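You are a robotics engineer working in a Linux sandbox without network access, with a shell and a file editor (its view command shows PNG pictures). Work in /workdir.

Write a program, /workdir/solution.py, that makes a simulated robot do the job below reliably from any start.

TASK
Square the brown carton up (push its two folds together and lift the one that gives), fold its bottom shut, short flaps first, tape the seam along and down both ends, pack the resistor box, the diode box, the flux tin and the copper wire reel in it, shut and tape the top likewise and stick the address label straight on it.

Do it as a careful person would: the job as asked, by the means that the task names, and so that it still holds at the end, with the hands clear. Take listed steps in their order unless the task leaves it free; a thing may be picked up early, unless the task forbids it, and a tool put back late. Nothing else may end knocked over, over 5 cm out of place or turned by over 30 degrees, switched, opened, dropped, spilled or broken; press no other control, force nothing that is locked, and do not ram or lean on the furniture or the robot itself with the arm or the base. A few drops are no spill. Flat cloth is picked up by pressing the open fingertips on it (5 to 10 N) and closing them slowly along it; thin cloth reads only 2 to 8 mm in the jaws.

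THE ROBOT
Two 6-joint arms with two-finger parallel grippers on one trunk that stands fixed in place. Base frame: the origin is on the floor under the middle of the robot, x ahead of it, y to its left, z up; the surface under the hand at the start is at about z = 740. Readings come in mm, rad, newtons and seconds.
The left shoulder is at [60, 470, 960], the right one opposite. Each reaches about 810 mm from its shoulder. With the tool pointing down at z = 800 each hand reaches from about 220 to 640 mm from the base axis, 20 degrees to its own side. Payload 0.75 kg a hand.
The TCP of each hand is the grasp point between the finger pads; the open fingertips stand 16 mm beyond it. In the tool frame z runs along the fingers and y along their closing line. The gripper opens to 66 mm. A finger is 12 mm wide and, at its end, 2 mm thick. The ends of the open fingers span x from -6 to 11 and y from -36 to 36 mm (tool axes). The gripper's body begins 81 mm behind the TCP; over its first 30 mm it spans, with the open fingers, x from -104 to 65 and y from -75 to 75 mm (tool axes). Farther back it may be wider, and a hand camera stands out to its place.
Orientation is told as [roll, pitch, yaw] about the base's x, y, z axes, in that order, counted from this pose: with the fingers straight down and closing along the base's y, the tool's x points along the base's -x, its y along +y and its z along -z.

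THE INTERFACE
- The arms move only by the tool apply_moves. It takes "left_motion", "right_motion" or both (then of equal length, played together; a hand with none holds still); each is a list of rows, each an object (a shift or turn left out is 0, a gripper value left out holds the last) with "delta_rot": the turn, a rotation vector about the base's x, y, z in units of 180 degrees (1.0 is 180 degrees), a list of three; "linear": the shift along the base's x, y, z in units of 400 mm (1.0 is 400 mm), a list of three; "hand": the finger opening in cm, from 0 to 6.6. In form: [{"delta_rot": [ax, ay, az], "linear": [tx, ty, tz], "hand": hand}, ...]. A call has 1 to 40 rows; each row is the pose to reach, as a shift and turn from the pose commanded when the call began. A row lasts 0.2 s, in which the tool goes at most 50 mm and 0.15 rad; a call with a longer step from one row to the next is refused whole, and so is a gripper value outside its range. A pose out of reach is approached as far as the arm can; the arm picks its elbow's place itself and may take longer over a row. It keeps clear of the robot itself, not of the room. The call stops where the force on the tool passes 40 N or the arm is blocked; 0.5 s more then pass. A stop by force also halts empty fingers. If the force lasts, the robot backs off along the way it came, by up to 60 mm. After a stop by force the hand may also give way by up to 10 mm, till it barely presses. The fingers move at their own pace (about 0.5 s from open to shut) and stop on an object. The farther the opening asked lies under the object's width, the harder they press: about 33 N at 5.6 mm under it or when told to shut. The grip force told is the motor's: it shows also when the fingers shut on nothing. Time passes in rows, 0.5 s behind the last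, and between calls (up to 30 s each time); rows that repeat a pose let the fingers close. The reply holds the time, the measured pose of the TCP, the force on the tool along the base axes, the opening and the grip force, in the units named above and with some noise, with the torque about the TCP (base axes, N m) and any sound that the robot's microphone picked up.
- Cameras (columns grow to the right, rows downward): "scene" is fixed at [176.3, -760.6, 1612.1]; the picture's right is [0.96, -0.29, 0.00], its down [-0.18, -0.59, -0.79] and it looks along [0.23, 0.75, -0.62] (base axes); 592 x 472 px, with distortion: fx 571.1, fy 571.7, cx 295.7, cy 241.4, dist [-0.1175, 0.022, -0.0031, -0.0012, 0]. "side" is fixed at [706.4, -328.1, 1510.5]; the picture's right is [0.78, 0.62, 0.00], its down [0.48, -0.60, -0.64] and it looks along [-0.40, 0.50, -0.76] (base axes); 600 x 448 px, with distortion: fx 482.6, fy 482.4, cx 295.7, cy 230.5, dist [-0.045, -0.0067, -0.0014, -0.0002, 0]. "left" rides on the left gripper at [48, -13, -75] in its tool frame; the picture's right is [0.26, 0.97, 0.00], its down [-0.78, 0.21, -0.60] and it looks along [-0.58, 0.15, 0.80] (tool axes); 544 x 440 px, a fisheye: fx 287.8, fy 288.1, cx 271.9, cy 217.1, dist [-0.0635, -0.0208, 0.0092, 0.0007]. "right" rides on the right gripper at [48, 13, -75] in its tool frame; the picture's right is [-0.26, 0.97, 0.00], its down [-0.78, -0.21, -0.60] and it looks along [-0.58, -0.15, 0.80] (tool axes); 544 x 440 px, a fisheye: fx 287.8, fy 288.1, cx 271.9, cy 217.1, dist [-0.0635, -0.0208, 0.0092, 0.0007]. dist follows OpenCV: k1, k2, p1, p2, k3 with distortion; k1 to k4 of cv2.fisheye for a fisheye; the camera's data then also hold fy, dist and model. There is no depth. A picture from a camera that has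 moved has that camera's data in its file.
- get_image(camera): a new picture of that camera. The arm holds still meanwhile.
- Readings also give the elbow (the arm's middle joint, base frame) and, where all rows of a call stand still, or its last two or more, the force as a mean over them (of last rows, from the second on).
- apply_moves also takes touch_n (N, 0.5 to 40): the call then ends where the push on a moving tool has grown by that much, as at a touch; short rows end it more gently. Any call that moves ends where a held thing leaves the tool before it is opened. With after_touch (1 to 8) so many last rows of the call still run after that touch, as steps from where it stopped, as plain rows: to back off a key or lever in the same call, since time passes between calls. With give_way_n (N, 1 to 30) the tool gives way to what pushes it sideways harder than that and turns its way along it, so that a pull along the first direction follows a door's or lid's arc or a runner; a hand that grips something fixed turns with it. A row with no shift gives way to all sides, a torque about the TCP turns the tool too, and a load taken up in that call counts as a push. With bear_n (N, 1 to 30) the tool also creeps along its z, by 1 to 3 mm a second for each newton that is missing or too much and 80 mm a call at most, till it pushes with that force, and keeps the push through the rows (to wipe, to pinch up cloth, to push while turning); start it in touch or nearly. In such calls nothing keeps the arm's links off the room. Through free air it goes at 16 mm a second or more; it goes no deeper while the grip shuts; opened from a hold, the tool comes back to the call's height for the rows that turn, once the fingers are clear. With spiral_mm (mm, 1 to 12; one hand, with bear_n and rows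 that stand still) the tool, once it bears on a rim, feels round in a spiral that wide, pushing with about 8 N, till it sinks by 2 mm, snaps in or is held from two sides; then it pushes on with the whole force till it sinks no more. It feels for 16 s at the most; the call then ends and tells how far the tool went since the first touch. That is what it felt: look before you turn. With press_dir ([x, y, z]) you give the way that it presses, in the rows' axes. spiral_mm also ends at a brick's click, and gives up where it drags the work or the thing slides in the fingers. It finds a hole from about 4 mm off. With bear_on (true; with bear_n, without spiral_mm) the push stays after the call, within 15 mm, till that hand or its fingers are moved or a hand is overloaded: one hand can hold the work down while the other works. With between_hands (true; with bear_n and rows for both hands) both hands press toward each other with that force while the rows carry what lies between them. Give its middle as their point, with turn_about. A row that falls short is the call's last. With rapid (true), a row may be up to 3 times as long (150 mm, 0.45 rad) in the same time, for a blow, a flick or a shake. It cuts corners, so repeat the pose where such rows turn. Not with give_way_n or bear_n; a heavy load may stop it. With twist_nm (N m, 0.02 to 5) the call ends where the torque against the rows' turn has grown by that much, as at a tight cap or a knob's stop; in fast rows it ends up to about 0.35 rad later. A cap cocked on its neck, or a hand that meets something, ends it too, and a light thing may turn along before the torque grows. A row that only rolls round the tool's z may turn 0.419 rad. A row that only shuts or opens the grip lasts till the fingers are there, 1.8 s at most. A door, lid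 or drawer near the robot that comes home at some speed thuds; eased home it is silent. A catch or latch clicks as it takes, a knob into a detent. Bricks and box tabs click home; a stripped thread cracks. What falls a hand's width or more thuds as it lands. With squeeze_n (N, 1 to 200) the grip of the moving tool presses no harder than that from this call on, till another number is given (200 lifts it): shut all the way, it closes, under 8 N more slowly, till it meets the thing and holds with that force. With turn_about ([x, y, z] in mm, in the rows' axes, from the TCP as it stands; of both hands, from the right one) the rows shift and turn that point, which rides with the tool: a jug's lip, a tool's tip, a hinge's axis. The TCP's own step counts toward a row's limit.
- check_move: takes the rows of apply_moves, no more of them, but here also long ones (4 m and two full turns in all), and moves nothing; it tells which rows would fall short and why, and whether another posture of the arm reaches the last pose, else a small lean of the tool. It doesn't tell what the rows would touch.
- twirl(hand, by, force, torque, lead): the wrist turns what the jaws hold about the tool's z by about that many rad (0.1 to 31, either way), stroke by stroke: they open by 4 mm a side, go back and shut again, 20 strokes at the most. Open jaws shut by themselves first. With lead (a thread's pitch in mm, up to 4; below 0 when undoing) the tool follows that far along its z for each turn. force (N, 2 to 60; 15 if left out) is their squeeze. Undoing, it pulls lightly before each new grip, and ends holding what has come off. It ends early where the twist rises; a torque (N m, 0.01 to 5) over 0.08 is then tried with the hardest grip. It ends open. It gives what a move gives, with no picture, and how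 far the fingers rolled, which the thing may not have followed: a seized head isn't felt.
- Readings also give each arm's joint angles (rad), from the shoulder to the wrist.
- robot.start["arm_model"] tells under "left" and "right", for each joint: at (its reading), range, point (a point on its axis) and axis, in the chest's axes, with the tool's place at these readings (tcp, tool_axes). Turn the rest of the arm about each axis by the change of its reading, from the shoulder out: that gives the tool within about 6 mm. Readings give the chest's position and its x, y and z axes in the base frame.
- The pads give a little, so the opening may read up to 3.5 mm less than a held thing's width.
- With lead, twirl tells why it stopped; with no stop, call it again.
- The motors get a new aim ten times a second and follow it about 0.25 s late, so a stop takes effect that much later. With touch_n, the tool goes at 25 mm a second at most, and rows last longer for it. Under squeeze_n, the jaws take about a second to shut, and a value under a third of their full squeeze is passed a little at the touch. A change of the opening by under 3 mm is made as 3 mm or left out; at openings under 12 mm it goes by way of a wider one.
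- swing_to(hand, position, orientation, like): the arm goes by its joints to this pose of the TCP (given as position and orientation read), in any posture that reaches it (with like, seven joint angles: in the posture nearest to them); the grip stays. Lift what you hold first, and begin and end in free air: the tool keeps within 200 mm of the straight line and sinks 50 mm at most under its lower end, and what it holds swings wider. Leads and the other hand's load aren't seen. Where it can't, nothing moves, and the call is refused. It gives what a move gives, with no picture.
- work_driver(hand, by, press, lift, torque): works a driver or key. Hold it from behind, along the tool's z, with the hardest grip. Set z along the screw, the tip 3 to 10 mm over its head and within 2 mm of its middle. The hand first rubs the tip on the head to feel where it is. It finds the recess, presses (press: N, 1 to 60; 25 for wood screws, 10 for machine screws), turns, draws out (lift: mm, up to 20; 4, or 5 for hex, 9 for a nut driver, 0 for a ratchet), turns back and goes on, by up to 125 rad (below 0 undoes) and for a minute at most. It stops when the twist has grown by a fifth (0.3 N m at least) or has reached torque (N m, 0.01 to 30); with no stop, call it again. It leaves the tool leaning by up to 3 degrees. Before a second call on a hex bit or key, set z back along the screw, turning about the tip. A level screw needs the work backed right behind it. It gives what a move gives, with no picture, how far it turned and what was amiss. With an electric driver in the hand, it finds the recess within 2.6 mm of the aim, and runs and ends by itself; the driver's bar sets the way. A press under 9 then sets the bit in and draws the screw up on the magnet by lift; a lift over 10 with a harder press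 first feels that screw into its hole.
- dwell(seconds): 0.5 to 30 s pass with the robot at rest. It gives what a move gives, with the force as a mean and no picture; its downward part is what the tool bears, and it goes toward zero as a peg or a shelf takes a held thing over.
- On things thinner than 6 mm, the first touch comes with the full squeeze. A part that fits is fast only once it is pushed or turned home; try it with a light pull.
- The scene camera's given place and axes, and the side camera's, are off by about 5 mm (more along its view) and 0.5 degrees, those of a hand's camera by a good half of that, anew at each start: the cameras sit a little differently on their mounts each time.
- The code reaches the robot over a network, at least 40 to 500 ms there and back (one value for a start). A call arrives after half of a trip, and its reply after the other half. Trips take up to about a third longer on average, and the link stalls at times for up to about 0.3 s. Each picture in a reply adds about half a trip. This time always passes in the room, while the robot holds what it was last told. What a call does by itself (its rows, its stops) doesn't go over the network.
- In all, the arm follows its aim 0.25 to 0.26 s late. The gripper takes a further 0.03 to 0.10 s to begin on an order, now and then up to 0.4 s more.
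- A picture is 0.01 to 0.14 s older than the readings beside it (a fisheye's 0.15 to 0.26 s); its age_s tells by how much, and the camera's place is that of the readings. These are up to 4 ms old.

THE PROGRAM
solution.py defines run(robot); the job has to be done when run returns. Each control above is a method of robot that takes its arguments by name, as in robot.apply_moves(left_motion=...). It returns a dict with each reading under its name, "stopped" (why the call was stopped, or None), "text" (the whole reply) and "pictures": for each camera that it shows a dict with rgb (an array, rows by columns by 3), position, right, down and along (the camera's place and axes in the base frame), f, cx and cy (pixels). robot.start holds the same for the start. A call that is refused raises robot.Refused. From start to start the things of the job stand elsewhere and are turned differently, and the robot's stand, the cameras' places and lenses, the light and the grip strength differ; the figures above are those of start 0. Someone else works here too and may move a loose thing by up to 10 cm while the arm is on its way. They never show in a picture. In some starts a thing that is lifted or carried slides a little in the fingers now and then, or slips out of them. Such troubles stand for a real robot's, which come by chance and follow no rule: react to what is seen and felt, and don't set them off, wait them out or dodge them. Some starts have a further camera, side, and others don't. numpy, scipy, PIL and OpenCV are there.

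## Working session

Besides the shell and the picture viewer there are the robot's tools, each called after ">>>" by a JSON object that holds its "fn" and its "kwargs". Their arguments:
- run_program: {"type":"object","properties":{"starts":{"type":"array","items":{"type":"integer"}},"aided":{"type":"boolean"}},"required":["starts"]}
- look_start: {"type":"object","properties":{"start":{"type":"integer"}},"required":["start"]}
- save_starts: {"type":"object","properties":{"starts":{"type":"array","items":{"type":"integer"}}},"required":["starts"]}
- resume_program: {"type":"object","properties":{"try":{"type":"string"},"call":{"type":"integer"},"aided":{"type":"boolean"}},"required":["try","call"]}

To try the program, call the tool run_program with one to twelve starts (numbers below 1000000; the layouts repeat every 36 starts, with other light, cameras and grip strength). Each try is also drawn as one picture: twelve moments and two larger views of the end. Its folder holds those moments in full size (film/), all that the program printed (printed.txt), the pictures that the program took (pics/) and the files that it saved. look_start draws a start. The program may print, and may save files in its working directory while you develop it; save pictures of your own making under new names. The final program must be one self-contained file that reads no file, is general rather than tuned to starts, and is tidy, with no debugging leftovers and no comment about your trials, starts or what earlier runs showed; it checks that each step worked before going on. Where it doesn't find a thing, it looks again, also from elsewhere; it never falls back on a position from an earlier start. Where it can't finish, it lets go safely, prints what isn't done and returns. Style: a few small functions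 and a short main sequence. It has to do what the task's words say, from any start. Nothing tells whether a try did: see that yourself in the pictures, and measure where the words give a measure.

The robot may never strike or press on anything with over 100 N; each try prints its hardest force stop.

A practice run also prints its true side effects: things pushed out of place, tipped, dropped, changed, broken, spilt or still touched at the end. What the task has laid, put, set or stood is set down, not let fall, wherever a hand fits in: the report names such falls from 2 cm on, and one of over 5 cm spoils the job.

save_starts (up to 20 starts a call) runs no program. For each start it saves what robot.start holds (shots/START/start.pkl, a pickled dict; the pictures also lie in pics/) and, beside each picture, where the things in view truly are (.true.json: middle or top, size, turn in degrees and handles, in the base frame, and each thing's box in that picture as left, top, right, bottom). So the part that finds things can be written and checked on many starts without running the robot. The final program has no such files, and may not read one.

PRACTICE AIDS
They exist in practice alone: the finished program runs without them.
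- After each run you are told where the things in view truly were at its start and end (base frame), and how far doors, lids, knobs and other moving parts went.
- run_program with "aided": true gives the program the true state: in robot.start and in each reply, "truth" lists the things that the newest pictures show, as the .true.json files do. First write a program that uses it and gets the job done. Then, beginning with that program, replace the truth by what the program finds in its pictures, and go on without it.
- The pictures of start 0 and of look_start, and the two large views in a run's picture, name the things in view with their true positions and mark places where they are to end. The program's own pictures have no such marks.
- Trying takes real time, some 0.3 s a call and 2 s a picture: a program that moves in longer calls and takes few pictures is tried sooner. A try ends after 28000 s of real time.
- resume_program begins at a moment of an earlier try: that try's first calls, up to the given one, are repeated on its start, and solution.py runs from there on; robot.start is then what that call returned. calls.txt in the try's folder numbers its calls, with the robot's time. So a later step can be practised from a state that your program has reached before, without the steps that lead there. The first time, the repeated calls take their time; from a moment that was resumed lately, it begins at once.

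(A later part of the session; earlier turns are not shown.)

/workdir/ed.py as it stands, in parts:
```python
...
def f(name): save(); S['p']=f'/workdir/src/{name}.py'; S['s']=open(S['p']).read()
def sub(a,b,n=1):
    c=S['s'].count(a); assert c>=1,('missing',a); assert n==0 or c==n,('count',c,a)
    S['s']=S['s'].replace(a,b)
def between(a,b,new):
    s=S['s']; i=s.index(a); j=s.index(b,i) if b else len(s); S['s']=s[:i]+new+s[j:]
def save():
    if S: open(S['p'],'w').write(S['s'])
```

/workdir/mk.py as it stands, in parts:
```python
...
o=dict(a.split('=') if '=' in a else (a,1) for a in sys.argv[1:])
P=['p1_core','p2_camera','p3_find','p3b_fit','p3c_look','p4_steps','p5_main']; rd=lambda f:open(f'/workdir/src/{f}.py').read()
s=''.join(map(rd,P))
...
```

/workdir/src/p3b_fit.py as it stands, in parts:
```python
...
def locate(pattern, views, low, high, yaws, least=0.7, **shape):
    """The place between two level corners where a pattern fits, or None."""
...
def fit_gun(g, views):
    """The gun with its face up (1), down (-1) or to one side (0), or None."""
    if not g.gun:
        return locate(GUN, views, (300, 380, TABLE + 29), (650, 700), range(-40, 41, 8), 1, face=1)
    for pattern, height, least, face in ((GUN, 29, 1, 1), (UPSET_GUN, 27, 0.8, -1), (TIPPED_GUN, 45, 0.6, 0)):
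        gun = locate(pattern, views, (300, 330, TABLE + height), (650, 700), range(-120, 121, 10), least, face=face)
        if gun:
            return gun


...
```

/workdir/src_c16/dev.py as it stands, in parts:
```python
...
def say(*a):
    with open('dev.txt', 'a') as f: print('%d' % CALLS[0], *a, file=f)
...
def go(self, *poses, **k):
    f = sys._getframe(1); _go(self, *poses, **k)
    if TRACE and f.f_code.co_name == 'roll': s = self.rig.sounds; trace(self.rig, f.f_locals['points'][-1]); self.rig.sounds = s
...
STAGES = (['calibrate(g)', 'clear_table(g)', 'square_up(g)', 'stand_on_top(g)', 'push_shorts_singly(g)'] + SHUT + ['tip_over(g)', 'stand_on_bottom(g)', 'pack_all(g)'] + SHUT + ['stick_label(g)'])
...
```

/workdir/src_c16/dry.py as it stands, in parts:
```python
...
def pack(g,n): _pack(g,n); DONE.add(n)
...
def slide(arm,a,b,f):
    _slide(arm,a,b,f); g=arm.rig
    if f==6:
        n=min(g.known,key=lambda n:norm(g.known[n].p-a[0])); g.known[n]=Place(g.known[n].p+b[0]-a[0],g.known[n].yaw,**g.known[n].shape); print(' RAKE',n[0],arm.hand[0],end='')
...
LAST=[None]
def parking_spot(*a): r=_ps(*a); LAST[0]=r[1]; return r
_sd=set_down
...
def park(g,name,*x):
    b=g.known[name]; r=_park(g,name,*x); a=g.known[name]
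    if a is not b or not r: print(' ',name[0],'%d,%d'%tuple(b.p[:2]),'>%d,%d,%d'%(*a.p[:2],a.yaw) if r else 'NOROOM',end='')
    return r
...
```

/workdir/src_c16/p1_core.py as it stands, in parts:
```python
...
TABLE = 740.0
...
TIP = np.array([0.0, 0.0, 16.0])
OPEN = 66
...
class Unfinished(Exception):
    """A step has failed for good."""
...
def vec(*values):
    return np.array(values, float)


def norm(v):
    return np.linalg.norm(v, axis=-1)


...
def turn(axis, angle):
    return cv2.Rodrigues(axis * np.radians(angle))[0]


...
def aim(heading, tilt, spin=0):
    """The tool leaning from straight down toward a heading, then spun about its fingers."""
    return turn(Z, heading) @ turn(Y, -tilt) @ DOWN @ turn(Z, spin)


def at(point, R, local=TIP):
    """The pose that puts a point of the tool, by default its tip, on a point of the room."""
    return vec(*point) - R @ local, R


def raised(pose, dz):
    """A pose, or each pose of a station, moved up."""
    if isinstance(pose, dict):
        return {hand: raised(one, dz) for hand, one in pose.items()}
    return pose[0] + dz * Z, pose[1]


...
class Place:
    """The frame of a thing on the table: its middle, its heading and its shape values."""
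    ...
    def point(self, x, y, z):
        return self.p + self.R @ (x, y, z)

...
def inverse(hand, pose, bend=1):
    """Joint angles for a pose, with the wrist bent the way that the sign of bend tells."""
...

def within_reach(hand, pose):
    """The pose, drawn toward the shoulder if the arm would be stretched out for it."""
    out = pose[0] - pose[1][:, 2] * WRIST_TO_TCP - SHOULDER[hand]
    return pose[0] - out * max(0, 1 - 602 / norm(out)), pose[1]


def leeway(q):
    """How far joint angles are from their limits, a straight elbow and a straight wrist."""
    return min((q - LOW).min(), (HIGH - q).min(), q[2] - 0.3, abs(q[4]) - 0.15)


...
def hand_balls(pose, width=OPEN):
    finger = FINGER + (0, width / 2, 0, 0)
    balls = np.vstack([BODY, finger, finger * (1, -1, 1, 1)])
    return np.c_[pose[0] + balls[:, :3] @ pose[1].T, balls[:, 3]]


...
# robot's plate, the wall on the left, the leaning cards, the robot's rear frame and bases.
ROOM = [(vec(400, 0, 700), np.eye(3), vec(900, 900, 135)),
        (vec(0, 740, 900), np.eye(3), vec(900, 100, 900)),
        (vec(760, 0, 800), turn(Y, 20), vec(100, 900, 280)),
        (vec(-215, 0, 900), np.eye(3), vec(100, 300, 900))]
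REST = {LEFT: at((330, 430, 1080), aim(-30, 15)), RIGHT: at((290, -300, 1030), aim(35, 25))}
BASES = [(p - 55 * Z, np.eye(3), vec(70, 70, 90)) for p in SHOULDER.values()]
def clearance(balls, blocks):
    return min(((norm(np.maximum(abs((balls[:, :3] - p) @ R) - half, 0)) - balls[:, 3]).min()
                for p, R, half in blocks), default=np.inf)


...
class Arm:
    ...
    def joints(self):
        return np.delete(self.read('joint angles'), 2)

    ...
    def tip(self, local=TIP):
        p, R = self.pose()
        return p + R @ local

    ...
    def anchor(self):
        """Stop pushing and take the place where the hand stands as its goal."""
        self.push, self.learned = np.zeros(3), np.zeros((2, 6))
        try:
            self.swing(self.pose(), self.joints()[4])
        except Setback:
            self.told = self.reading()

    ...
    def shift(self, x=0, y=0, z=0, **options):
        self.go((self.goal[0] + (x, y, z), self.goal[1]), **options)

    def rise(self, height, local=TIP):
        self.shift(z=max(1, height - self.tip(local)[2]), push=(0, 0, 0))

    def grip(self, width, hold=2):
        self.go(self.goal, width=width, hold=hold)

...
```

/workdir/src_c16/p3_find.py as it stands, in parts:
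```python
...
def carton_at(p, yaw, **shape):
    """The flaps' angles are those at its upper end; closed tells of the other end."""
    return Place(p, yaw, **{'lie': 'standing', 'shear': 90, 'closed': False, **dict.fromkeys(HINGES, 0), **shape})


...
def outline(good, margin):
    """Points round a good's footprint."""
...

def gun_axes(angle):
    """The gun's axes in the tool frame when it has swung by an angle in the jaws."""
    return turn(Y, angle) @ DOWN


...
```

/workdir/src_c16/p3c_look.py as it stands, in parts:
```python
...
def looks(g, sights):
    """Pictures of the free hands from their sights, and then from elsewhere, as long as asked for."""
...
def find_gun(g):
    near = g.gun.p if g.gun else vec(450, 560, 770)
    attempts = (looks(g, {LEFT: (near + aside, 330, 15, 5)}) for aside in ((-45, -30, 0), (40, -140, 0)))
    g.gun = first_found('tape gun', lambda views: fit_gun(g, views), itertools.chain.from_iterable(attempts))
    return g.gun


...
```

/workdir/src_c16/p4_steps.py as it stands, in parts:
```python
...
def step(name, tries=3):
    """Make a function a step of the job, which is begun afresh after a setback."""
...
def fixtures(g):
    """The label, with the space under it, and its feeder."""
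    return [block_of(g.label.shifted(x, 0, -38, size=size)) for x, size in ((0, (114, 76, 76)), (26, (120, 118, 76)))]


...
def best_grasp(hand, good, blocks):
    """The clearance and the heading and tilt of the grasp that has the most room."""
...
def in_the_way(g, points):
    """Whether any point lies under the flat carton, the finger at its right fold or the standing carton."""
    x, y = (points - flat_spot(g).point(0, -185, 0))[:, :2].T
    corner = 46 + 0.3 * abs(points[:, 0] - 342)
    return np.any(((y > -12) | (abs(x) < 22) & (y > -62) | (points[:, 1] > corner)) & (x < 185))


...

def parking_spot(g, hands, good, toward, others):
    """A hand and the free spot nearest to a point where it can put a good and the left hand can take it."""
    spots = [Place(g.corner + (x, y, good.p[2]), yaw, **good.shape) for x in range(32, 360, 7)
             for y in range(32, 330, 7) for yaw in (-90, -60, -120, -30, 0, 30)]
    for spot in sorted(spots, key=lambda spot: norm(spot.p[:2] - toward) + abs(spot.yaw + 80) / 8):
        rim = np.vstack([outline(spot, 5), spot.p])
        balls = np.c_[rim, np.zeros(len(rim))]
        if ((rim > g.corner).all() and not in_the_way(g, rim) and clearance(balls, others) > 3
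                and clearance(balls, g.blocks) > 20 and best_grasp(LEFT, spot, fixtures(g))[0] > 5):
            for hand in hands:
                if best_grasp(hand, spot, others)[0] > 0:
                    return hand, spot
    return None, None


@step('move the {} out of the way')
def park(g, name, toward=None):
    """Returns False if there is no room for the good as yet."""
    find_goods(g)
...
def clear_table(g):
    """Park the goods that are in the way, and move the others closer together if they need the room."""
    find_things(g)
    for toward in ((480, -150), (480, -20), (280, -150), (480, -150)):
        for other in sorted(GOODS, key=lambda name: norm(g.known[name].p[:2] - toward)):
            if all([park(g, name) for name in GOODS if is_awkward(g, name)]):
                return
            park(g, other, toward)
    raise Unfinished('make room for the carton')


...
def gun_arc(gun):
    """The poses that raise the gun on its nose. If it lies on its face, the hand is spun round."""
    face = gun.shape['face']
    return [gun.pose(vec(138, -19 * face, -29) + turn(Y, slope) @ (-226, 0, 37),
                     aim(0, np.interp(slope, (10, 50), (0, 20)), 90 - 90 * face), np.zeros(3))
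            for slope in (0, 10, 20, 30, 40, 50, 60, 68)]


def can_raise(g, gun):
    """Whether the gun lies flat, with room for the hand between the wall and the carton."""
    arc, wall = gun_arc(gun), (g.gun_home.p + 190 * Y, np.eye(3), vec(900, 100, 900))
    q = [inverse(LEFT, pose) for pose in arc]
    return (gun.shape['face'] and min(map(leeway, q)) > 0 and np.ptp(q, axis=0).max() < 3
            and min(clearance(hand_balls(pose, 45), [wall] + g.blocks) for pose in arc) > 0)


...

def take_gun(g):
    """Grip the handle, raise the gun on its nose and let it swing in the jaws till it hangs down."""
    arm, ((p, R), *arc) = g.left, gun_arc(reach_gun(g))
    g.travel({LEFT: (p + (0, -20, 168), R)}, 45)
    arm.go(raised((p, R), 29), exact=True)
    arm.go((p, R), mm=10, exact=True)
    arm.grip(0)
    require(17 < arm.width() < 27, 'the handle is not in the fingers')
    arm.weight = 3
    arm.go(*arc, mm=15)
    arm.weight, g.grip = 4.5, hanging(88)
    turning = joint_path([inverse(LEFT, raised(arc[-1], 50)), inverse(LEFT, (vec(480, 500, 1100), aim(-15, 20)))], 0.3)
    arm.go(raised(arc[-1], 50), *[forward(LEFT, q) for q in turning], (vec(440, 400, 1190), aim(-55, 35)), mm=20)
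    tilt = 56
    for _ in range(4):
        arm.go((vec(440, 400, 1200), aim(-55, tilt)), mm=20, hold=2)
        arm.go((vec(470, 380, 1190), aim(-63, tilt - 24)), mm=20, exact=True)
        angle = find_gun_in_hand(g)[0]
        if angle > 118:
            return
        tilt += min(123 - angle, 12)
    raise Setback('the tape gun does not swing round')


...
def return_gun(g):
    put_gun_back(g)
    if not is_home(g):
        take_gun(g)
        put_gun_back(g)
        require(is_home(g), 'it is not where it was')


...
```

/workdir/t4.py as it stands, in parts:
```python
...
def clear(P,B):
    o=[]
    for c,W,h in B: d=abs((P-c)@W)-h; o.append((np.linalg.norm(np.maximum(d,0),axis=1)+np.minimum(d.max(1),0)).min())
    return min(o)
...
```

```bash
cd /workdir && python3 - <<'EOF'
from ed import *
f('p4_steps')
between("def can_raise(g, gun):","def take_gun(g):",'''def round_gun(g):
    """What stands round the gun: the wall that it lay along, the leaning cards and the carton."""
    return [(g.gun_home.p + 190 * Y, np.eye(3), vec(900, 100, 900)), CARDS] + g.blocks


def room_to_raise(g, gun):
    arc = gun_arc(gun)
    q = [inverse(LEFT, pose) for pose in arc]
    room = clearance(np.vstack([hand_balls(pose, 45) for pose in arc]), round_gun(g))
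    return min(room, 300 * min(map(leeway, q)), 300 * (3 - np.ptp(q, axis=0).max()))


def roomy_spot(g, gun):
    """The place nearby where the gun, turned as it is, would lie free and could be raised."""
    def merit_of(spot):
        points = spot.p + GUN_BODY[:, :3] * (1, spot.shape['face'], 1) @ spot.R.T
        free = clearance(np.c_[points, GUN_BODY[:, 3]], round_gun(g))
        return min(room_to_raise(g, spot), free + 10, points[:, 0].min() - 270, 25) - norm(spot.p - gun.p) / 20

    return max((Place((x, y, gun.p[2]), gun.yaw, face=gun.shape['face'] or 1)
                for x in range(380, 640, 15) for y in range(340, 580, 15)), key=merit_of)


def reach_gun(g):
    """Find the gun. If it has fallen badly, slide it out by the top of its roll or push it off its edge."""
    def room(R):
        return min(min(300 * leeway(inverse(LEFT, pose)), clearance(hand_balls(pose, 20), round_gun(g)))
                   for pose in (at(start, R), at(start + way, R), at(start + 105 * Z, R)))

    for _ in range(6):
        gun = find_gun(g)
        if gun.shape['face'] and room_to_raise(g, gun) > 0:
            return gun
        start, way, force = gun.point(39, 0, 25 if gun.shape['face'] else 60), roomy_spot(g, gun).p - gun.p, 8
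        if not gun.shape['face'] and norm(way) < 30:
            side = np.sign(gun.R[:, 1] @ (gun.p - (500, 430, 0)))
            start, way, force = gun.point(39, 46 * side, 42), -90 * side * gun.R[:, 1], 0
        R = max((aim(heading, tilt) for heading in (-90, -45, 0) for tilt in (-25, 10, 25)), key=room)
        slide(g.left, at(start, R), at(start + way, R), force)
        g.gun = Place(gun.p + way, gun.yaw)
    raise Unfinished('pick the fallen tape gun up')


''')
f('p3_find')
sub('''def gun_axes(angle):''','''# Balls that cover the tape gun when it lies face up.
GUN_BODY = vec((-140, -18, 0, 18), (-90, -18, 0, 18), (-40, -10, 0, 25), (39, 10, 0, 55), (100, -25, 0, 28),
               (142, -51, 0, 16))


def gun_axes(angle):''')
f('p3b_fit')
sub("gun = locate(pattern, views, (300, 330, TABLE + height), (650, 700), range(-120, 121, 10), least, face=face)","gun = locate(pattern, views, (280, 280, TABLE + height), (680, 700), range(-180, 180, 10), least, face=face)")
f('p3c_look')
sub("""    attempts = (looks(g, {LEFT: (near + aside, 330, 15, 5)}) for aside in ((-45, -30, 0), (40, -140, 0)))
""","""    asides = (-45, -30, 0), (100, -70, 0), (20, -170, 0)
    attempts = (looks(g, {LEFT: (near + aside, 330, 15, 5)}) for aside in asides)
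""")
f('p1_core')
sub("""ROOM = [(vec(400, 0, 700), np.eye(3), vec(900, 900, 135)),
        (vec(0, 740, 900), np.eye(3), vec(900, 100, 900)),
        (vec(760, 0, 800), turn(Y, 20), vec(100, 900, 280)),
        (vec(-215, 0, 900), np.eye(3), vec(100, 300, 900))]
""","""CARDS = vec(760, 0, 800), turn(Y, 20), vec(100, 900, 280)
ROOM = [(vec(400, 0, 700), np.eye(3), vec(900, 900, 135)), (vec(0, 740, 900), np.eye(3), vec(900, 100, 900)),
        CARDS, (vec(-215, 0, 900), np.eye(3), vec(100, 300, 900))]
""")
sub("def within_reach(hand, pose):","def within_reach(hand, pose, reach=602):")
sub("1 - 602 / norm(out)","1 - reach / norm(out)")
sub("""        self.shift(z=max(1, height - self.tip(local)[2]), push=(0, 0, 0))
""","""        higher = raised(self.goal, max(1, height - self.tip(local)[2]))
        self.go(within_reach(self.hand, higher, 570), push=(0, 0, 0))
""")
f('p4_steps')
between("def parking_spot(","@step('move the {} out","""def parking_spot(g, hands, good, toward, others):
    \"\"\"A hand and the free spot nearest to a point where it can put a good and the left hand can take it.\"\"\"
    spots = [Place(g.corner + (x, y, good.p[2]), yaw, **good.shape) for x in range(32, 360, 7)
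             for y in range(32, 330, 7) for yaw in (-90, -60, -120, -30, 0, 30)]
    packing = g.carton.shape['closed']
    for spot in sorted(spots, key=lambda spot: norm(spot.p[:2] - toward) + abs(spot.yaw + 80) / 8):
        rim = np.vstack([outline(spot, 5), spot.p])
        balls = np.c_[rim, np.zeros(len(rim))]
        if ((rim > g.corner).all() and (packing or not in_the_way(g, rim)) and clearance(balls, others) > 3
                and clearance(balls, g.blocks) > 20
                and best_grasp(LEFT, spot, others if packing else fixtures(g))[0] > 5):
            for hand in hands:
                if best_grasp(hand, spot, others)[0] > 0:
                    return hand, spot
    return None, None


""")
sub("""            park(g, name)
        pack(g, name)""","""            park(g, name, (390, 10))
        pack(g, name)""")
save()
EOF
cat > src/x5.py <<'EOF'
def expt(g):
    for a in g.arms.values(): a.q = a.joints()
    for a in g.arms.values(): a.anchor()
    g.gun = home = g.gun_home; g.grip = None
    g.carton = carton_at((372, 189, 792.5), 35, near=100, far=98, left=90, right=90, closed=True); g.holding.clear(); g.left.lever = TIP
    arm = g.left
    return_gun(g)
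    for trial in TRIALS:
        step('take')(take_gun)(g); arm.go((vec(440, 400, 1190), aim(-45, 32)), mm=20)
        arm.go((vec(*trial[:3]), aim(*trial[3:])), mm=20)
        arm.grip(OPEN); arm.weight, g.grip = 0, None; g.gun = home
        arm.shift(-20, -10, 40)
        say('DROPPED', trial)
        return_gun(g)
    raise Unfinished('end')
TRIALS = [(500, 440, 1150, -30, 35), (470, 420, 1160, -40, 35), (520, 460, 1120, -20, 38), (480, 500, 1100, -15, 20), (440, 400, 1190, -55, 35), (530, 480, 1090, -10, 42)]
STAGES[13] = 'expt(g)'
EOF
sed -n '/^def run/,/first = /p' src/dev.py | cut -c1-400; python3 mk.py quit=12 resume='110_start1010:13' x=x5; python3 src/dry.py "0,9,17,24,29,15" x | grep -v "^     " | cut -c1-50
```

```text
def run(robot):
    g = Rig(robot); AIDED[0] = 'truth' in robot.start; first = 0
resume 110_start1010 call 682
0  r 322,143 NOROOM  d 362,37 >348,-13,-30  f 406,
9  r 339,12 >387,-61,-90 DETOUR et_do 50 DETOUR et
17  r 407,38 >392,-32,-30  d 493,31 >490,3,0 DETOU
24  r 359,74 >359,-1,-30 RAKE d l  d 467,33 >471,6
29  r 361,56 >513,-42,-30  calls 780 pics 101 t 13
15 RAKE d r  d 398,-7 >375,-22,-90 DETOUR et_do 47
```

```bash
cd /workdir; cat src/x5.py; ls; wc -l src/*.py solution.py
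```

```text
def expt(g):
    for a in g.arms.values(): a.q = a.joints()
    for a in g.arms.values(): a.anchor()
    g.gun = home = g.gun_home; g.grip = None
    g.carton = carton_at((372, 189, 792.5), 35, near=100, far=98, left=90, right=90, closed=True); g.holding.clear(); g.left.lever = TIP
    arm = g.left
    return_gun(g)
    for trial in TRIALS:
        step('take')(take_gun)(g); arm.go((vec(440, 400, 1190), aim(-45, 32)), mm=20)
        arm.go((vec(*trial[:3]), aim(*trial[3:])), mm=20)
        arm.grip(OPEN); arm.weight, g.grip = 0, None; g.gun = home
        arm.shift(-20, -10, 40)
        say('DROPPED', trial)
        return_gun(g)
    raise Unfinished('end')
TRIALS = [(500, 440, 1150, -30, 35), (470, 420, 1160, -40, 35), (520, 460, 1120, -20, 38), (480, 500, 1100, -15, 20), (440, 400, 1190, -55, 35), (530, 480, 1090, -10, 42)]
STAGES[13] = 'expt(g)'
an1.py
an10.py
an2.py
an3.py
an4.py
an5.py
an6.py
an7.py
an8.py
an9.py
ba1.pkl
ba13.pkl
ba6.pkl
bb1.pkl
bb13.pkl
bb6.pkl
both.sh
cal6.pkl
calib.py
cam.py
chk.py
d.sh
e1.py
e10.py
e11.py
e12.py
e13.py
e14.py
e15.py
e16.py
e17.py
e18.py
e19.py
e2.py
e20.py
e21.py
e22.py
e23.py
e24.py
e25.py
e26.py
e27.py
e28.py
e29.py
e3.py
e30.py
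e31.py
e32.py
e33.py
e34.py
e4.py
e5.py
e6.py
e7.py
e8.py
e9.py
ed.py
ed1.py
ed2.py
final_v1.py
geo.py
gl.sh
lab.py
last.py
lay.py
mk.py
mk.sh
mont.py
off.py
pics
runs
shots
solution.py
src
src_094
src_c13
src_c14
src_c15
src_c16
start0
t1.py
t10.py
t11.py
t12.py
t13.py
t14.py
t15.py
t16.py
t17.py
t18.py
t19.py
t2.py
t20.py
t21.py
t22.py
t23.py
t24.py
t25.py
t26.py
t27.py
t28.py
t29.py
t3.py
t30.py
t31.py
t32.py
t33.py
t34.py
t35.py
t36.py
t37.py
t38.py
t39.py
t4.py
t40.py
t41.py
t5.py
t6.py
t7.py
t8.py
t9.py
tr.py
up.py
v
work.py
   169 src/dev.py
   110 src/dry.py
   424 src/p1_core.py
   102 src/p2_camera.py
    82 src/p3_find.py
   325 src/p3b_fit.py
   116 src/p3c_look.py
   946 src/p4_steps.py
    19 src/p5_main.py
    13 src/x1.py
     8 src/x2.py
    40 src/x3.py
    24 src/x4.py
    17 src/x5.py
  2209 solution.py
  4604 total
```

>>> {"fn": "resume_program", "kwargs": {"try": "110_start1010", "call": 769, "aided": true}}

```text
start 1010: the program ran to its end; ended at 2072 s after 232 calls; force stops 0; side effects: none; picture: runs/111_start1010/film.png
truly, at the start (base frame, mm): resistor box middle [321.0, 31.0, 755.0], turned 27.0 degrees; brown carton inside top [404.0, 357.0, 818.0], turned -88.0 degrees; diode box middle [442.0, 46.0, 754.0], turned -68.0 degrees; flux tin middle [444.0, -86.0, 753.0], turned -33.0 degrees; copper wire reel middle [354.0, -105.0, 756.0], turned 40.0 degrees; address label middle [545.0, -37.0, 815.0], turned -79.0 degrees; brown carton left bottom flap middle [363.0, 391.0, 748.0], turned to 0.0 degrees (shut 90.0, open 0.0); brown carton left wall middle [448.0, 393.0, 748.0], turned to 2.0 degrees (shut 90.0, open 0.0); brown carton front bottom flap middle [360.0, 356.0, 742.0], turned to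 0.0 degrees (shut 90.0, open 0.0); red tape gun middle [456.0, 549.0, 769.0], turned -1.0 degrees; brown carton left top flap middle [533.0, 395.0, 748.0], turned to 0.0 degrees (shut 90.0, open 0.0); brown carton front top flap middle [538.0, 360.0, 742.0], turned to 0.0 degrees (shut 90.0, open 0.0); blue banana plug middle [391.0, -188.0, 746.0], turned 90.0 degrees; black banana plug middle [329.0, -191.0, 746.0], turned 90.0 degrees; label feeder middle [570.0, -32.0, 777.0], turned -79.0 degrees; brown carton right bottom flap middle [369.0, 171.0, 744.0], turned to -0.0 degrees (shut 90.0, open 0.0)
truly, at the end (base frame, mm): brown carton middle [386.0, 88.0, 792.0], turned -159.0 degrees; address label middle [545.0, -37.0, 815.0], turned -79.0 degrees; red tape gun middle [553.0, 506.0, 789.0], turned -140.0 degrees; brown carton left top flap middle [425.0, 184.0, 834.0], turned to 98.2 degrees (shut 90.0, open 0.0); brown carton left wall middle [460.0, 199.0, 792.0], turned to 87.5 degrees (shut 90.0, open 0.0); brown carton back top flap middle [339.0, 193.0, 843.0], turned to 90.2 degrees (shut 90.0, open 0.0); brown carton back wall middle [325.0, 229.0, 792.0], turned to 92.5 degrees (shut 90.0, open 0.0); green banana plug middle [298.0, -224.0, 746.0], turned 90.0 degrees; red banana plug middle [360.0, -226.0, 746.0], turned 90.0 degrees; black banana plug middle [329.0, -191.0, 746.0], turned 90.0 degrees; blue banana plug middle [391.0, -188.0, 746.0], turned 90.0 degrees; yellow banana plug middle [422.0, -222.0, 746.0], turned 90.0 degrees; brown carton front top flap middle [373.0, 123.0, 843.0], turned to 90.5 degrees (shut 90.0, open 0.0); brown carton right top flap middle [286.0, 133.0, 835.0], turned to 95.7 degrees (shut 90.0, open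 0.0); carton leaflet middle [810.0, 225.0, 873.0], turned -101.0 degrees; brown carton right wall middle [251.0, 118.0, 792.0], turned to 87.5 degrees (shut 90.0, open 0.0)
truly, parts that move: brown carton left bottom flap turns from 90 (shut) to 0 (open) degrees: 0 at the start, 0 to 168.4 on the way, 89.7 at the end; brown carton left wall turns from 90 (shut) to 0 (open) degrees: 2 at the start, 2 to 135 on the way, 87.5 at the end; brown carton front bottom flap turns from 90 (shut) to 0 (open) degrees: 0 at the start, -1.5 to 90.5 on the way, 90 at the end; brown carton left top flap turns from 90 (shut) to 0 (open) degrees: 0 at the start, -9.4 to 164.1 on the way, 98.2 at the end; brown carton front top flap turns from 90 (shut) to 0 (open) degrees: 0 at the start, -95.1 to 90.5 on the way, 90.5 at the end; brown carton right bottom flap turns from 90 (shut) to 0 (open) degrees: -0 at the start, -0 to 163.4 on the way, 89.7 at the end; brown carton right wall turns from 90 (shut) to 0 (open) degrees: 2 at the start, 2 to 135 on the way, 87.5 at the end; brown carton back bottom flap turns from 90 (shut) to 0 (open) degrees: 0 at the start, -7.5 to 90.6 on the way, 90 at the end
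914 Not done: pick the fallen tape gun up stage 13
```

```bash
cd /workdir; cat gl.sh; ./gl.sh 111 1010 | cut -c1-220 | head -80; grep -n "def \|^[A-Z_]* =" src/p4_steps.py | sed -n 1,140p
```

```text
#!/bin/bash
./d.sh $1 ${2:-11} 0 3000 | grep "DROPPED\|gun TRUE\|PRINT\|stopped\|slide.*79[0-9] \|slide.*8[2-5][0-9] " | sed 's/return_gun/rg/; s/take_gun.reach_gun/tr/' | cut -c1-120 | head -60
687 rg/is_home/find_gun gun TRUE 614,498,767 y-98 t176 GOT None q26 6.9s
692 rg/is_home/find_gun gun TRUE None GOT None q35 7.2s
695 rg/is_home/find_gun gun TRUE 614,498,767 y-98 t176 GOT 626,496,767 y-95 f-1 q94 5.1s
698 rg/tr/find_gun gun TRUE 614,498,767 y-98 t176 GOT 624,495,767 y-97 f-1 q86 5.4s
709 rg/tr/find_gun gun TRUE 525,388,767 y-98 t176 GOT 535,387,767 y-96 f-1 q99 5.1s
742 rg/is_home/find_gun gun TRUE 463,543,769 y1 t0 GOT 475,539,769 y0 f1 q159 3.4s
745 tr/find_gun gun TRUE 463,543,769 y1 t0 GOT 475,538,769 y0 f1 q158 3.3s
765 DROPPED (500, 440, 1150, -30, 35)
768 rg/is_home/find_gun gun TRUE 495,495,769 y-160 t0 GOT 508,490,769 y-161 f1 q136 3.5s
771 rg/tr/find_gun gun TRUE 495,495,769 y-160 t0 GOT 508,489,769 y-161 f1 q149 3.4s
804 rg/is_home/find_gun gun TRUE 463,544,769 y0 t0 GOT 475,540,769 y-1 f1 q161 3.6s
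807 tr/find_gun gun TRUE 463,544,769 y0 t0 GOT 476,540,769 y-1 f1 q156 3.4s
829 DROPPED (470, 420, 1160, -40, 35)
832 rg/is_home/find_gun gun TRUE 546,504,789 y-141 t90 GOT None q37 7.2s
835 rg/is_home/find_gun gun TRUE 546,504,789 y-141 t90 GOT None q25 6.6s
838 rg/is_home/find_gun gun TRUE 546,504,789 y-141 t90 GOT None q59 7.1s
841 rg/is_home/find_gun gun TRUE 546,504,789 y-141 t90 GOT 560,495,785 y-139 f0 q81 7.0s
844 rg/tr/find_gun gun TRUE 546,504,789 y-141 t90 GOT 562,500,785 y-140 f0 q85 7.1s
849 rg/tr/slide t1903 l 531,476,848 e1,-1,-3 F-3,0,15 w20
850 rg/tr/slide t1905 l 481,434,846 e4,1,-1 F2,2,8 w20
854 rg/tr/find_gun gun TRUE 546,504,789 y-140 t90 GOT None q51 7.1s
857 rg/tr/find_gun gun TRUE 546,504,789 y-140 t90 GOT 564,501,785 y-140 f0 q79 6.8s
861 rg/tr/slide t1937 l 531,476,848 e3,0,-3 F-5,1,25 w21
862 rg/tr/slide t1939 l 478,431,845 e7,4,0 F1,1,9 w20
866 rg/tr/find_gun gun TRUE 547,504,789 y-139 t90 GOT None q52 7.0s
869 rg/tr/find_gun gun TRUE 547,504,789 y-139 t90 GOT 565,501,785 y-140 f0 q77 7.4s
873 rg/tr/slide t1972 l 533,475,848 e2,1,-3 F-3,2,24 w21
874 rg/tr/slide t1974 l 479,430,845 e6,4,0 F2,0,10 w20
878 rg/tr/find_gun gun TRUE 548,504,789 y-139 t90 GOT None q51 5.2s
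881 rg/tr/find_gun gun TRUE 548,504,789 y-139 t90 GOT 566,501,785 y-139 f0 q75 5.0s
886 rg/tr/slide t2003 l 535,476,848 e2,0,-3 F-3,0,24 w21
887 rg/tr/slide t2006 l 480,429,845 e5,5,0 F4,-1,7 w20
891 rg/tr/find_gun gun TRUE 550,505,789 y-139 t90 GOT None q50 5.2s
894 rg/tr/find_gun gun TRUE 550,505,789 y-139 t90 GOT 568,502,785 y-139 f0 q74 5.3s
899 rg/tr/slide t2035 l 535,476,848 e3,0,-3 F-4,1,22 w20
900 rg/tr/slide t2038 l 481,430,845 e5,5,0 F3,0,8 w20
904 rg/tr/find_gun gun TRUE 550,504,789 y-139 t90 GOT None q49 5.5s
907 rg/tr/find_gun gun TRUE 550,504,789 y-139 t90 GOT 569,502,785 y-140 f0 q73 5.3s
912 rg/tr/slide t2067 l 536,476,848 e3,1,-3 F-5,2,21 w21
913 rg/tr/slide t2070 l 478,428,844 e6,7,1 F5,-2,6 w20
914 PRINT Not done: pick the fallen tape gun up stage 13
5:def require(condition, complaint):
10:def withdraw(g):
19:def release(g):
34:def step(name, tries=3):
36:    def decorate(act):
37:        def attempt(g, *arguments):
50:def calibrate(g):
68:def grasp(good, heading, tilt):
75:def behind(pose):
80:def fixtures(g):
85:def obstacles(g, name):
89:def best_grasp(hand, good, blocks):
93:    def room(heading, tilt):
104:def slide(arm, start, end, force):
114:def draw_out(g, name):
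126:def straddle(arm, pose):
139:def pick(g, arm, name):
163:def set_down(arm, pose, above):
173:def put_good_back(g):
181:def flat_spot(g):
186:def in_the_way(g, points):
193:def is_awkward(g, name):
199:def parking_spot(g, hands, good, toward, others):
217:def park(g, name, toward=None):
233:def find_things(g):
240:def clear_table(g):
253:def drag(g, flat, goal):
255:    def turn_left(y):
264:def lay_ready(g):
274:def fold_cage(floor, hand, y, z, tilt=30, heading=85, grip=9.5):
281:def cage_folds(g, floor):
283:    def cages(out, left, right):
287:    def feel(axis):
309:def press_folds(g, floors, lift, shear, force, left_tilt=30):
320:def pop(g, floors):
329:def overfold(g, floor):
331:    def arc(shear, up=0):
347:def square_up(g):
358:def stand_up(g, grip, slant, goal, swivel):
363:    def pose(pitch, along, round_by, lift=15):
385:def on_flap(box, flap, angle, off, R, radius, aside=0):
393:def fold(g, station, start, end, width):
402:def expect(g, **flaps):
406:def clamp(g, arm):
418:def unclamp(g, arm):
424:def crease(g, flap, seconds=5):
428:    def pose(inward, z):
444:def stand_on_top(g):
452:def push_shorts_singly(g):
474:def push_shorts(g, box):
475:    def station(angle, off):
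485:def fold_shorts(g):
497:def fold_longs(g):
500:    def station(angle, off):
513:def on_wall(hand, box, roll, lean, inward):
519:def squeeze(g, box, force):
523:def sidestep(box, y, yaw):
529:def shove(g, box, goal):
531:    def pose(place, inward):
541:def steer(g, box, goal):
543:    def station(place, inward, up=10):
556:def sweep(g, box, goal, wall, side):
558:    def pose(place, back, z):
569:def nudge(g, box, way):
573:    def pose(out, z):
584:def line_up(g):
600:def tip_over(g):
611:    def station(key, inward, up=0):
629:def stand_on_bottom(g):
639:def splay(g):
642:    def station(angle, off):
657:def haul(g, y, yaw):
665:SLOTS = dict(zip(GOODS, ((-34, -1), (34, -1), (-40, 1), (27, 1))))
668:def pack(g, name):
678:def pack_goods(g):
679:    def room(name):
690:def pack_all(g):
699:def hold_down(g, box):
710:def gun_arc(gun):
718:def round_gun(g):
723:def room_to_raise(g, gun):
730:def roomy_spot(g, gun):
732:    def merit_of(spot):
741:def reach_gun(g):
743:    def room(R):
761:def take_gun(g):
785:def put_gun_back(g):
800:    def pose(slope, up=0):
813:def is_home(g):
821:def return_gun(g):
829:def roll_tape(g, box):
833:    def pose(x, z, lean, y=0):
838:    def roll(*points, **options):
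843:    def roll_wall(end, lean, heights, rips):
877:def tape(g):
896:def shut(g):
904:def label_pose(label, back=0, x=0, z=0):
910:def take_label(g, label):
920:def lay_label(g, spot):
922:    def finger(x, z):
940:def stick_label(g):
```

View /workdir/runs/111_start1010/film.png

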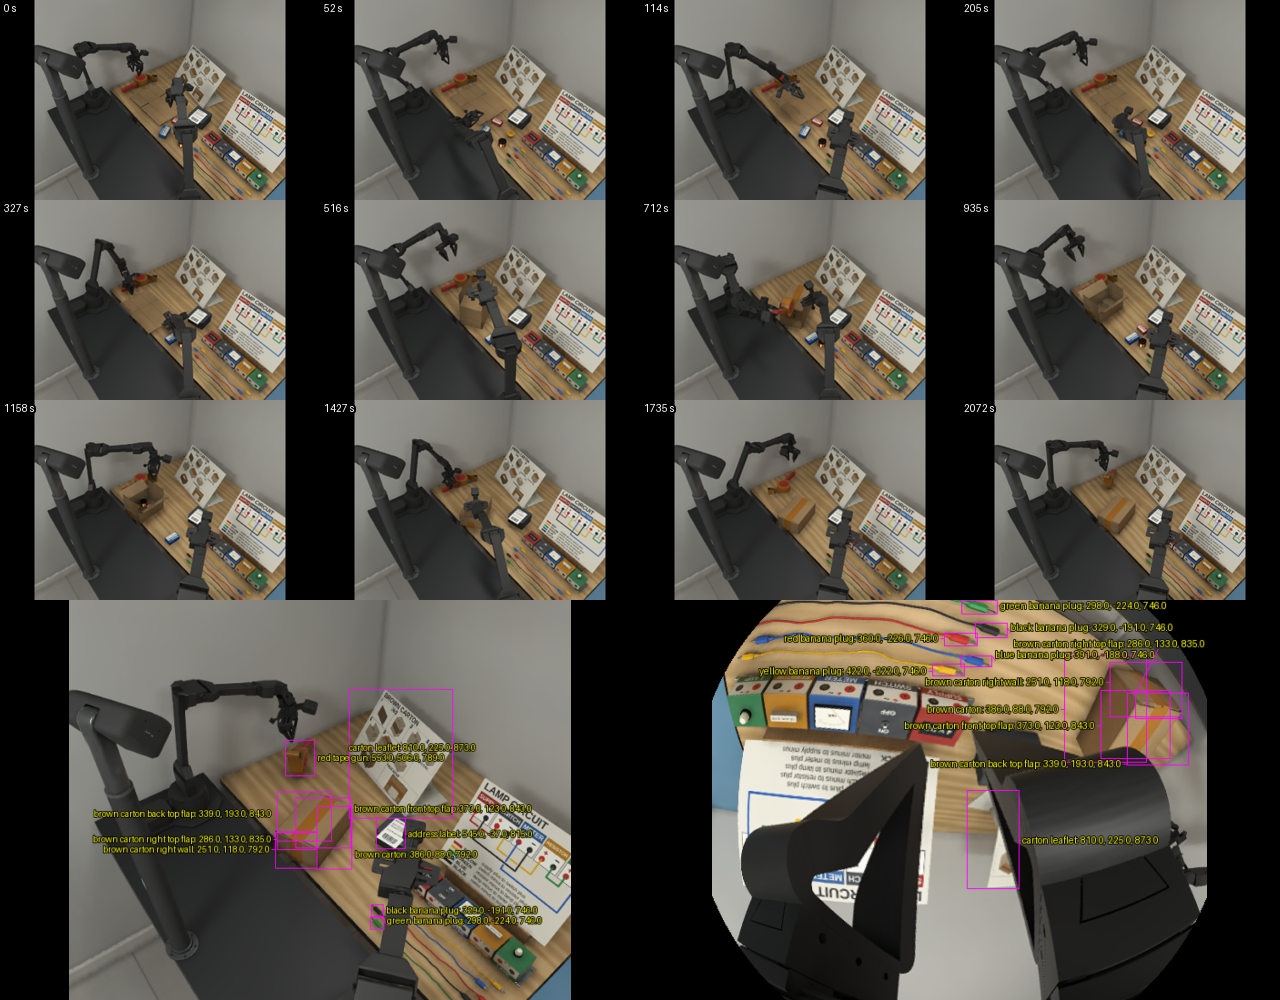

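```bash
cd /workdir; sed -n 1,66p src/p4_steps.py; sed -n 100,113p src/p4_steps.py; sed -n 697,830p src/p4_steps.py
```

```text
# ---------------------------------------------------------------- steps that check themselves

def require(condition, complaint):
    if not condition:
        raise Setback(complaint)


def withdraw(g):
    """Put back the tape gun or a good if one is held, let go of all else and lift both hands clear."""
    for act in (put_gun_back, put_good_back, release, release):
        try:
            act(g)
        except Setback as why:
            print(f'while letting go: {why}')


def release(g):
    g.carton, g.survey = g.carton and g.carton.shifted(), None
    g.holding.clear()
    for arm in g.arms.values():
        arm.anchor()
        arm.weight = 0
        if arm.gauge()(arm.q) < 10:
            arm.grip(min(OPEN, arm.width() + 15))
            p, R = arm.goal
            arm.go((p - 35 * R[:, 2] + 5 * Z, R), (p - 50 * R[:, 2] + 60 * Z, R), mm=10)
        if arm.q[4] < 0:
            arm.rise(980)
            arm.swing(REST[arm.hand], 1)


def step(name, tries=3):
    """Make a function a step of the job, which is begun afresh after a setback."""
    def decorate(act):
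        def attempt(g, *arguments):
            for _ in range(tries):
                try:
                    return act(g, *arguments)
                except Setback as why:
                    print(f'{name.format(*arguments)}: {why}')
                    withdraw(g)
            raise Unfinished(name.format(*arguments))
        return attempt
    return decorate


@step('calibrate the arms')
def calibrate(g):
    views = []
    for hand, poses in CALIBRATION.items():
        for pose in poses:
            g.travel({hand: (vec(*pose[:3]), aim(*pose[3:]))}, OPEN)
            views.append(photograph(g.arms[hand]))
    errors, share = fit_errors(views)
    require(share > 0.25, 'the pictures do not agree')
    for arm, error in zip(g.arms.values(), errors):
        own = [view for view in views if view.hand == arm.hand]
        arm.offsets, arm.mount = np.split(error, 2)
        arm.blind = blind_spots(own)
        arm.table = table_colour(own, arm.blind)
        arm.anchor()


# ---------------------------------------------------------------- the goods
    ways = [(room(*way), *way) for way in itertools.product(headings, (12, 20, 28, 36))]
    return max(ways, key=lambda way: way[0] - abs(way[2] - 20) / 8)


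def slide(arm, start, end, force):
    """Press the fingertips on a thing and slide it over the table."""
    way = end[0] - start[0]
    arm.rig.travel({arm.hand: raised(start, 105)}, 20)
    arm.go(raised(start, 20), exact=True)
    arm.go(start, push=-force * Z, mm=5, hold=1)
    arm.go(end, push=force * (0.4 * way / max(norm(way), 20) - Z), mm=8, rad=0.04, hold=1)
    arm.shift(z=100, push=(0, 0, 0))


# ---------------------------------------------------------------- taping

def hold_down(g, box):
    """Press both long flaps shut with the right hand's open fingertips."""
    pose = box.pose((-20, 0, 55), aim(25, 45), vec(7, 0, 16))
    g.travel({RIGHT: raised(pose, 80)}, 65)
    g.right.go(raised(pose, 55), exact=True)
    g.right.go(raised(pose, 2), mm=8)
    g.right.go(raised(pose, -3), push=(0, 0, -14), hold=3)
    g.holding.add(RIGHT)
    expect(g, left=90, right=90)


def gun_arc(gun):
    """The poses that raise the gun on its nose. If it lies on its face, the hand is spun round."""
    face = gun.shape['face']
    return [gun.pose(vec(138, -19 * face, -29) + turn(Y, slope) @ (-226, 0, 37),
                     aim(0, np.interp(slope, (10, 50), (0, 20)), 90 - 90 * face), np.zeros(3))
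            for slope in (0, 10, 20, 30, 40, 50, 60, 68)]


def round_gun(g):
    """What stands round the gun: the wall that it lay along, the leaning cards and the carton."""
    return [(g.gun_home.p + 190 * Y, np.eye(3), vec(900, 100, 900)), CARDS] + g.blocks


def room_to_raise(g, gun):
    arc = gun_arc(gun)
    q = [inverse(LEFT, pose) for pose in arc]
    room = clearance(np.vstack([hand_balls(pose, 45) for pose in arc]), round_gun(g))
    return min(room, 300 * min(map(leeway, q)), 300 * (3 - np.ptp(q, axis=0).max()))


def roomy_spot(g, gun):
    """The place nearby where the gun, turned as it is, would lie free and could be raised."""
    def merit_of(spot):
        points = spot.p + GUN_BODY[:, :3] * (1, spot.shape['face'], 1) @ spot.R.T
        free = clearance(np.c_[points, GUN_BODY[:, 3]], round_gun(g))
        return min(room_to_raise(g, spot), free + 10, points[:, 0].min() - 270, 25) - norm(spot.p - gun.p) / 20

    return max((Place((x, y, gun.p[2]), gun.yaw, face=gun.shape['face'] or 1)
                for x in range(380, 640, 15) for y in range(340, 580, 15)), key=merit_of)


def reach_gun(g):
    """Find the gun. If it has fallen badly, slide it out by the top of its roll or push it off its edge."""
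    def room(R):
        return min(min(300 * leeway(inverse(LEFT, pose)), clearance(hand_balls(pose, 20), round_gun(g)))
                   for pose in (at(start, R), at(start + way, R), at(start + 105 * Z, R)))

    for _ in range(6):
        gun = find_gun(g)
        if gun.shape['face'] and room_to_raise(g, gun) > 0:
            return gun
        start, way, force = gun.point(39, 0, 25 if gun.shape['face'] else 60), roomy_spot(g, gun).p - gun.p, 8
        if not gun.shape['face'] and norm(way) < 30:
            side = np.sign(gun.R[:, 1] @ (gun.p - (500, 430, 0)))
            start, way, force = gun.point(39, 46 * side, 42), -90 * side * gun.R[:, 1], 0
        R = max((aim(heading, tilt) for heading in (-90, -45, 0) for tilt in (-25, 10, 25)), key=room)
        slide(g.left, at(start, R), at(start + way, R), force)
        g.gun = Place(gun.p + way, gun.yaw)
    raise Unfinished('pick the fallen tape gun up')


def take_gun(g):
    """Grip the handle, raise the gun on its nose and let it swing in the jaws till it hangs down."""
    arm, ((p, R), *arc) = g.left, gun_arc(reach_gun(g))
    g.travel({LEFT: (p + (0, -20, 168), R)}, 45)
    arm.go(raised((p, R), 29), exact=True)
    arm.go((p, R), mm=10, exact=True)
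    arm.grip(0)
    require(17 < arm.width() < 27, 'the handle is not in the fingers')
    arm.weight = 3
    arm.go(*arc, mm=15)
    arm.weight, g.grip = 4.5, hanging(88)
    turning = joint_path([inverse(LEFT, raised(arc[-1], 50)), inverse(LEFT, (vec(480, 500, 1100), aim(-15, 20)))], 0.3)
    arm.go(raised(arc[-1], 50), *[forward(LEFT, q) for q in turning], (vec(440, 400, 1190), aim(-55, 35)), mm=20)
    tilt = 56
    for _ in range(4):
        arm.go((vec(440, 400, 1200), aim(-55, tilt)), mm=20, hold=2)
        arm.go((vec(470, 380, 1190), aim(-63, tilt - 24)), mm=20, exact=True)
        angle = find_gun_in_hand(g)[0]
        if angle > 118:
            return
        tilt += min(123 - angle, 12)
    raise Setback('the tape gun does not swing round')


def put_gun_back(g):
    """Set the gun on its nose and lay it down where it was first taken from."""
    arm, home = g.left, g.gun_home
    if g.grip is None or arm.width() < 15:
        g.grip = None
        return
    with contextlib.suppress(Setback):
        arm.rise(1000, g.grip[1])
    g.gun = home
    arm.go((vec(440, 400, 1190), aim(-45, g.grip[0] - 87)), mm=20)
    with contextlib.suppress(Setback):
        find_gun_in_hand(g)
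    angle, roller = g.grip
    reach, steep = gun_axes(angle).T @ (roller - TIP), max(76, angle - 47)

    def pose(slope, up=0):
        tip = vec(160, -51, up - 29) + turn(Y, slope) @ (vec(-11, 0, 29) - reach)
        return home.pose(np.maximum(tip, (-200, -200, -20)), aim(0, (angle - steep) * min(1, slope / 60)))

    arm.go(pose(steep, 100), pose(steep, 25), mm=20, exact=True)
    arm.weight = 1
    arm.go(pose(steep, -4), mm=6, hold=2)
    arm.go(*[pose(slope, -4 * (slope > 40)) for slope in (70, 60, 50, 35, 20, 10, 0)], mm=8, hold=1)
    arm.weight, g.grip = 0, None
    arm.grip(45)
    arm.shift(0, -10, 150)


def is_home(g):
    with contextlib.suppress(Setback):
        gun, home = find_gun(g), g.gun_home
        return gun.shape == home.shape and norm(gun.p - home.p) < 30 and abs(gun.yaw - home.yaw) < 18
    return False


@step('put the tape gun back')
def return_gun(g):
    put_gun_back(g)
    if not is_home(g):
        take_gun(g)
        put_gun_back(g)
        require(is_home(g), 'it is not where it was')


def roll_tape(g, box):
    """One pass: up the far wall, along the seam and down the near wall, then cut."""
```

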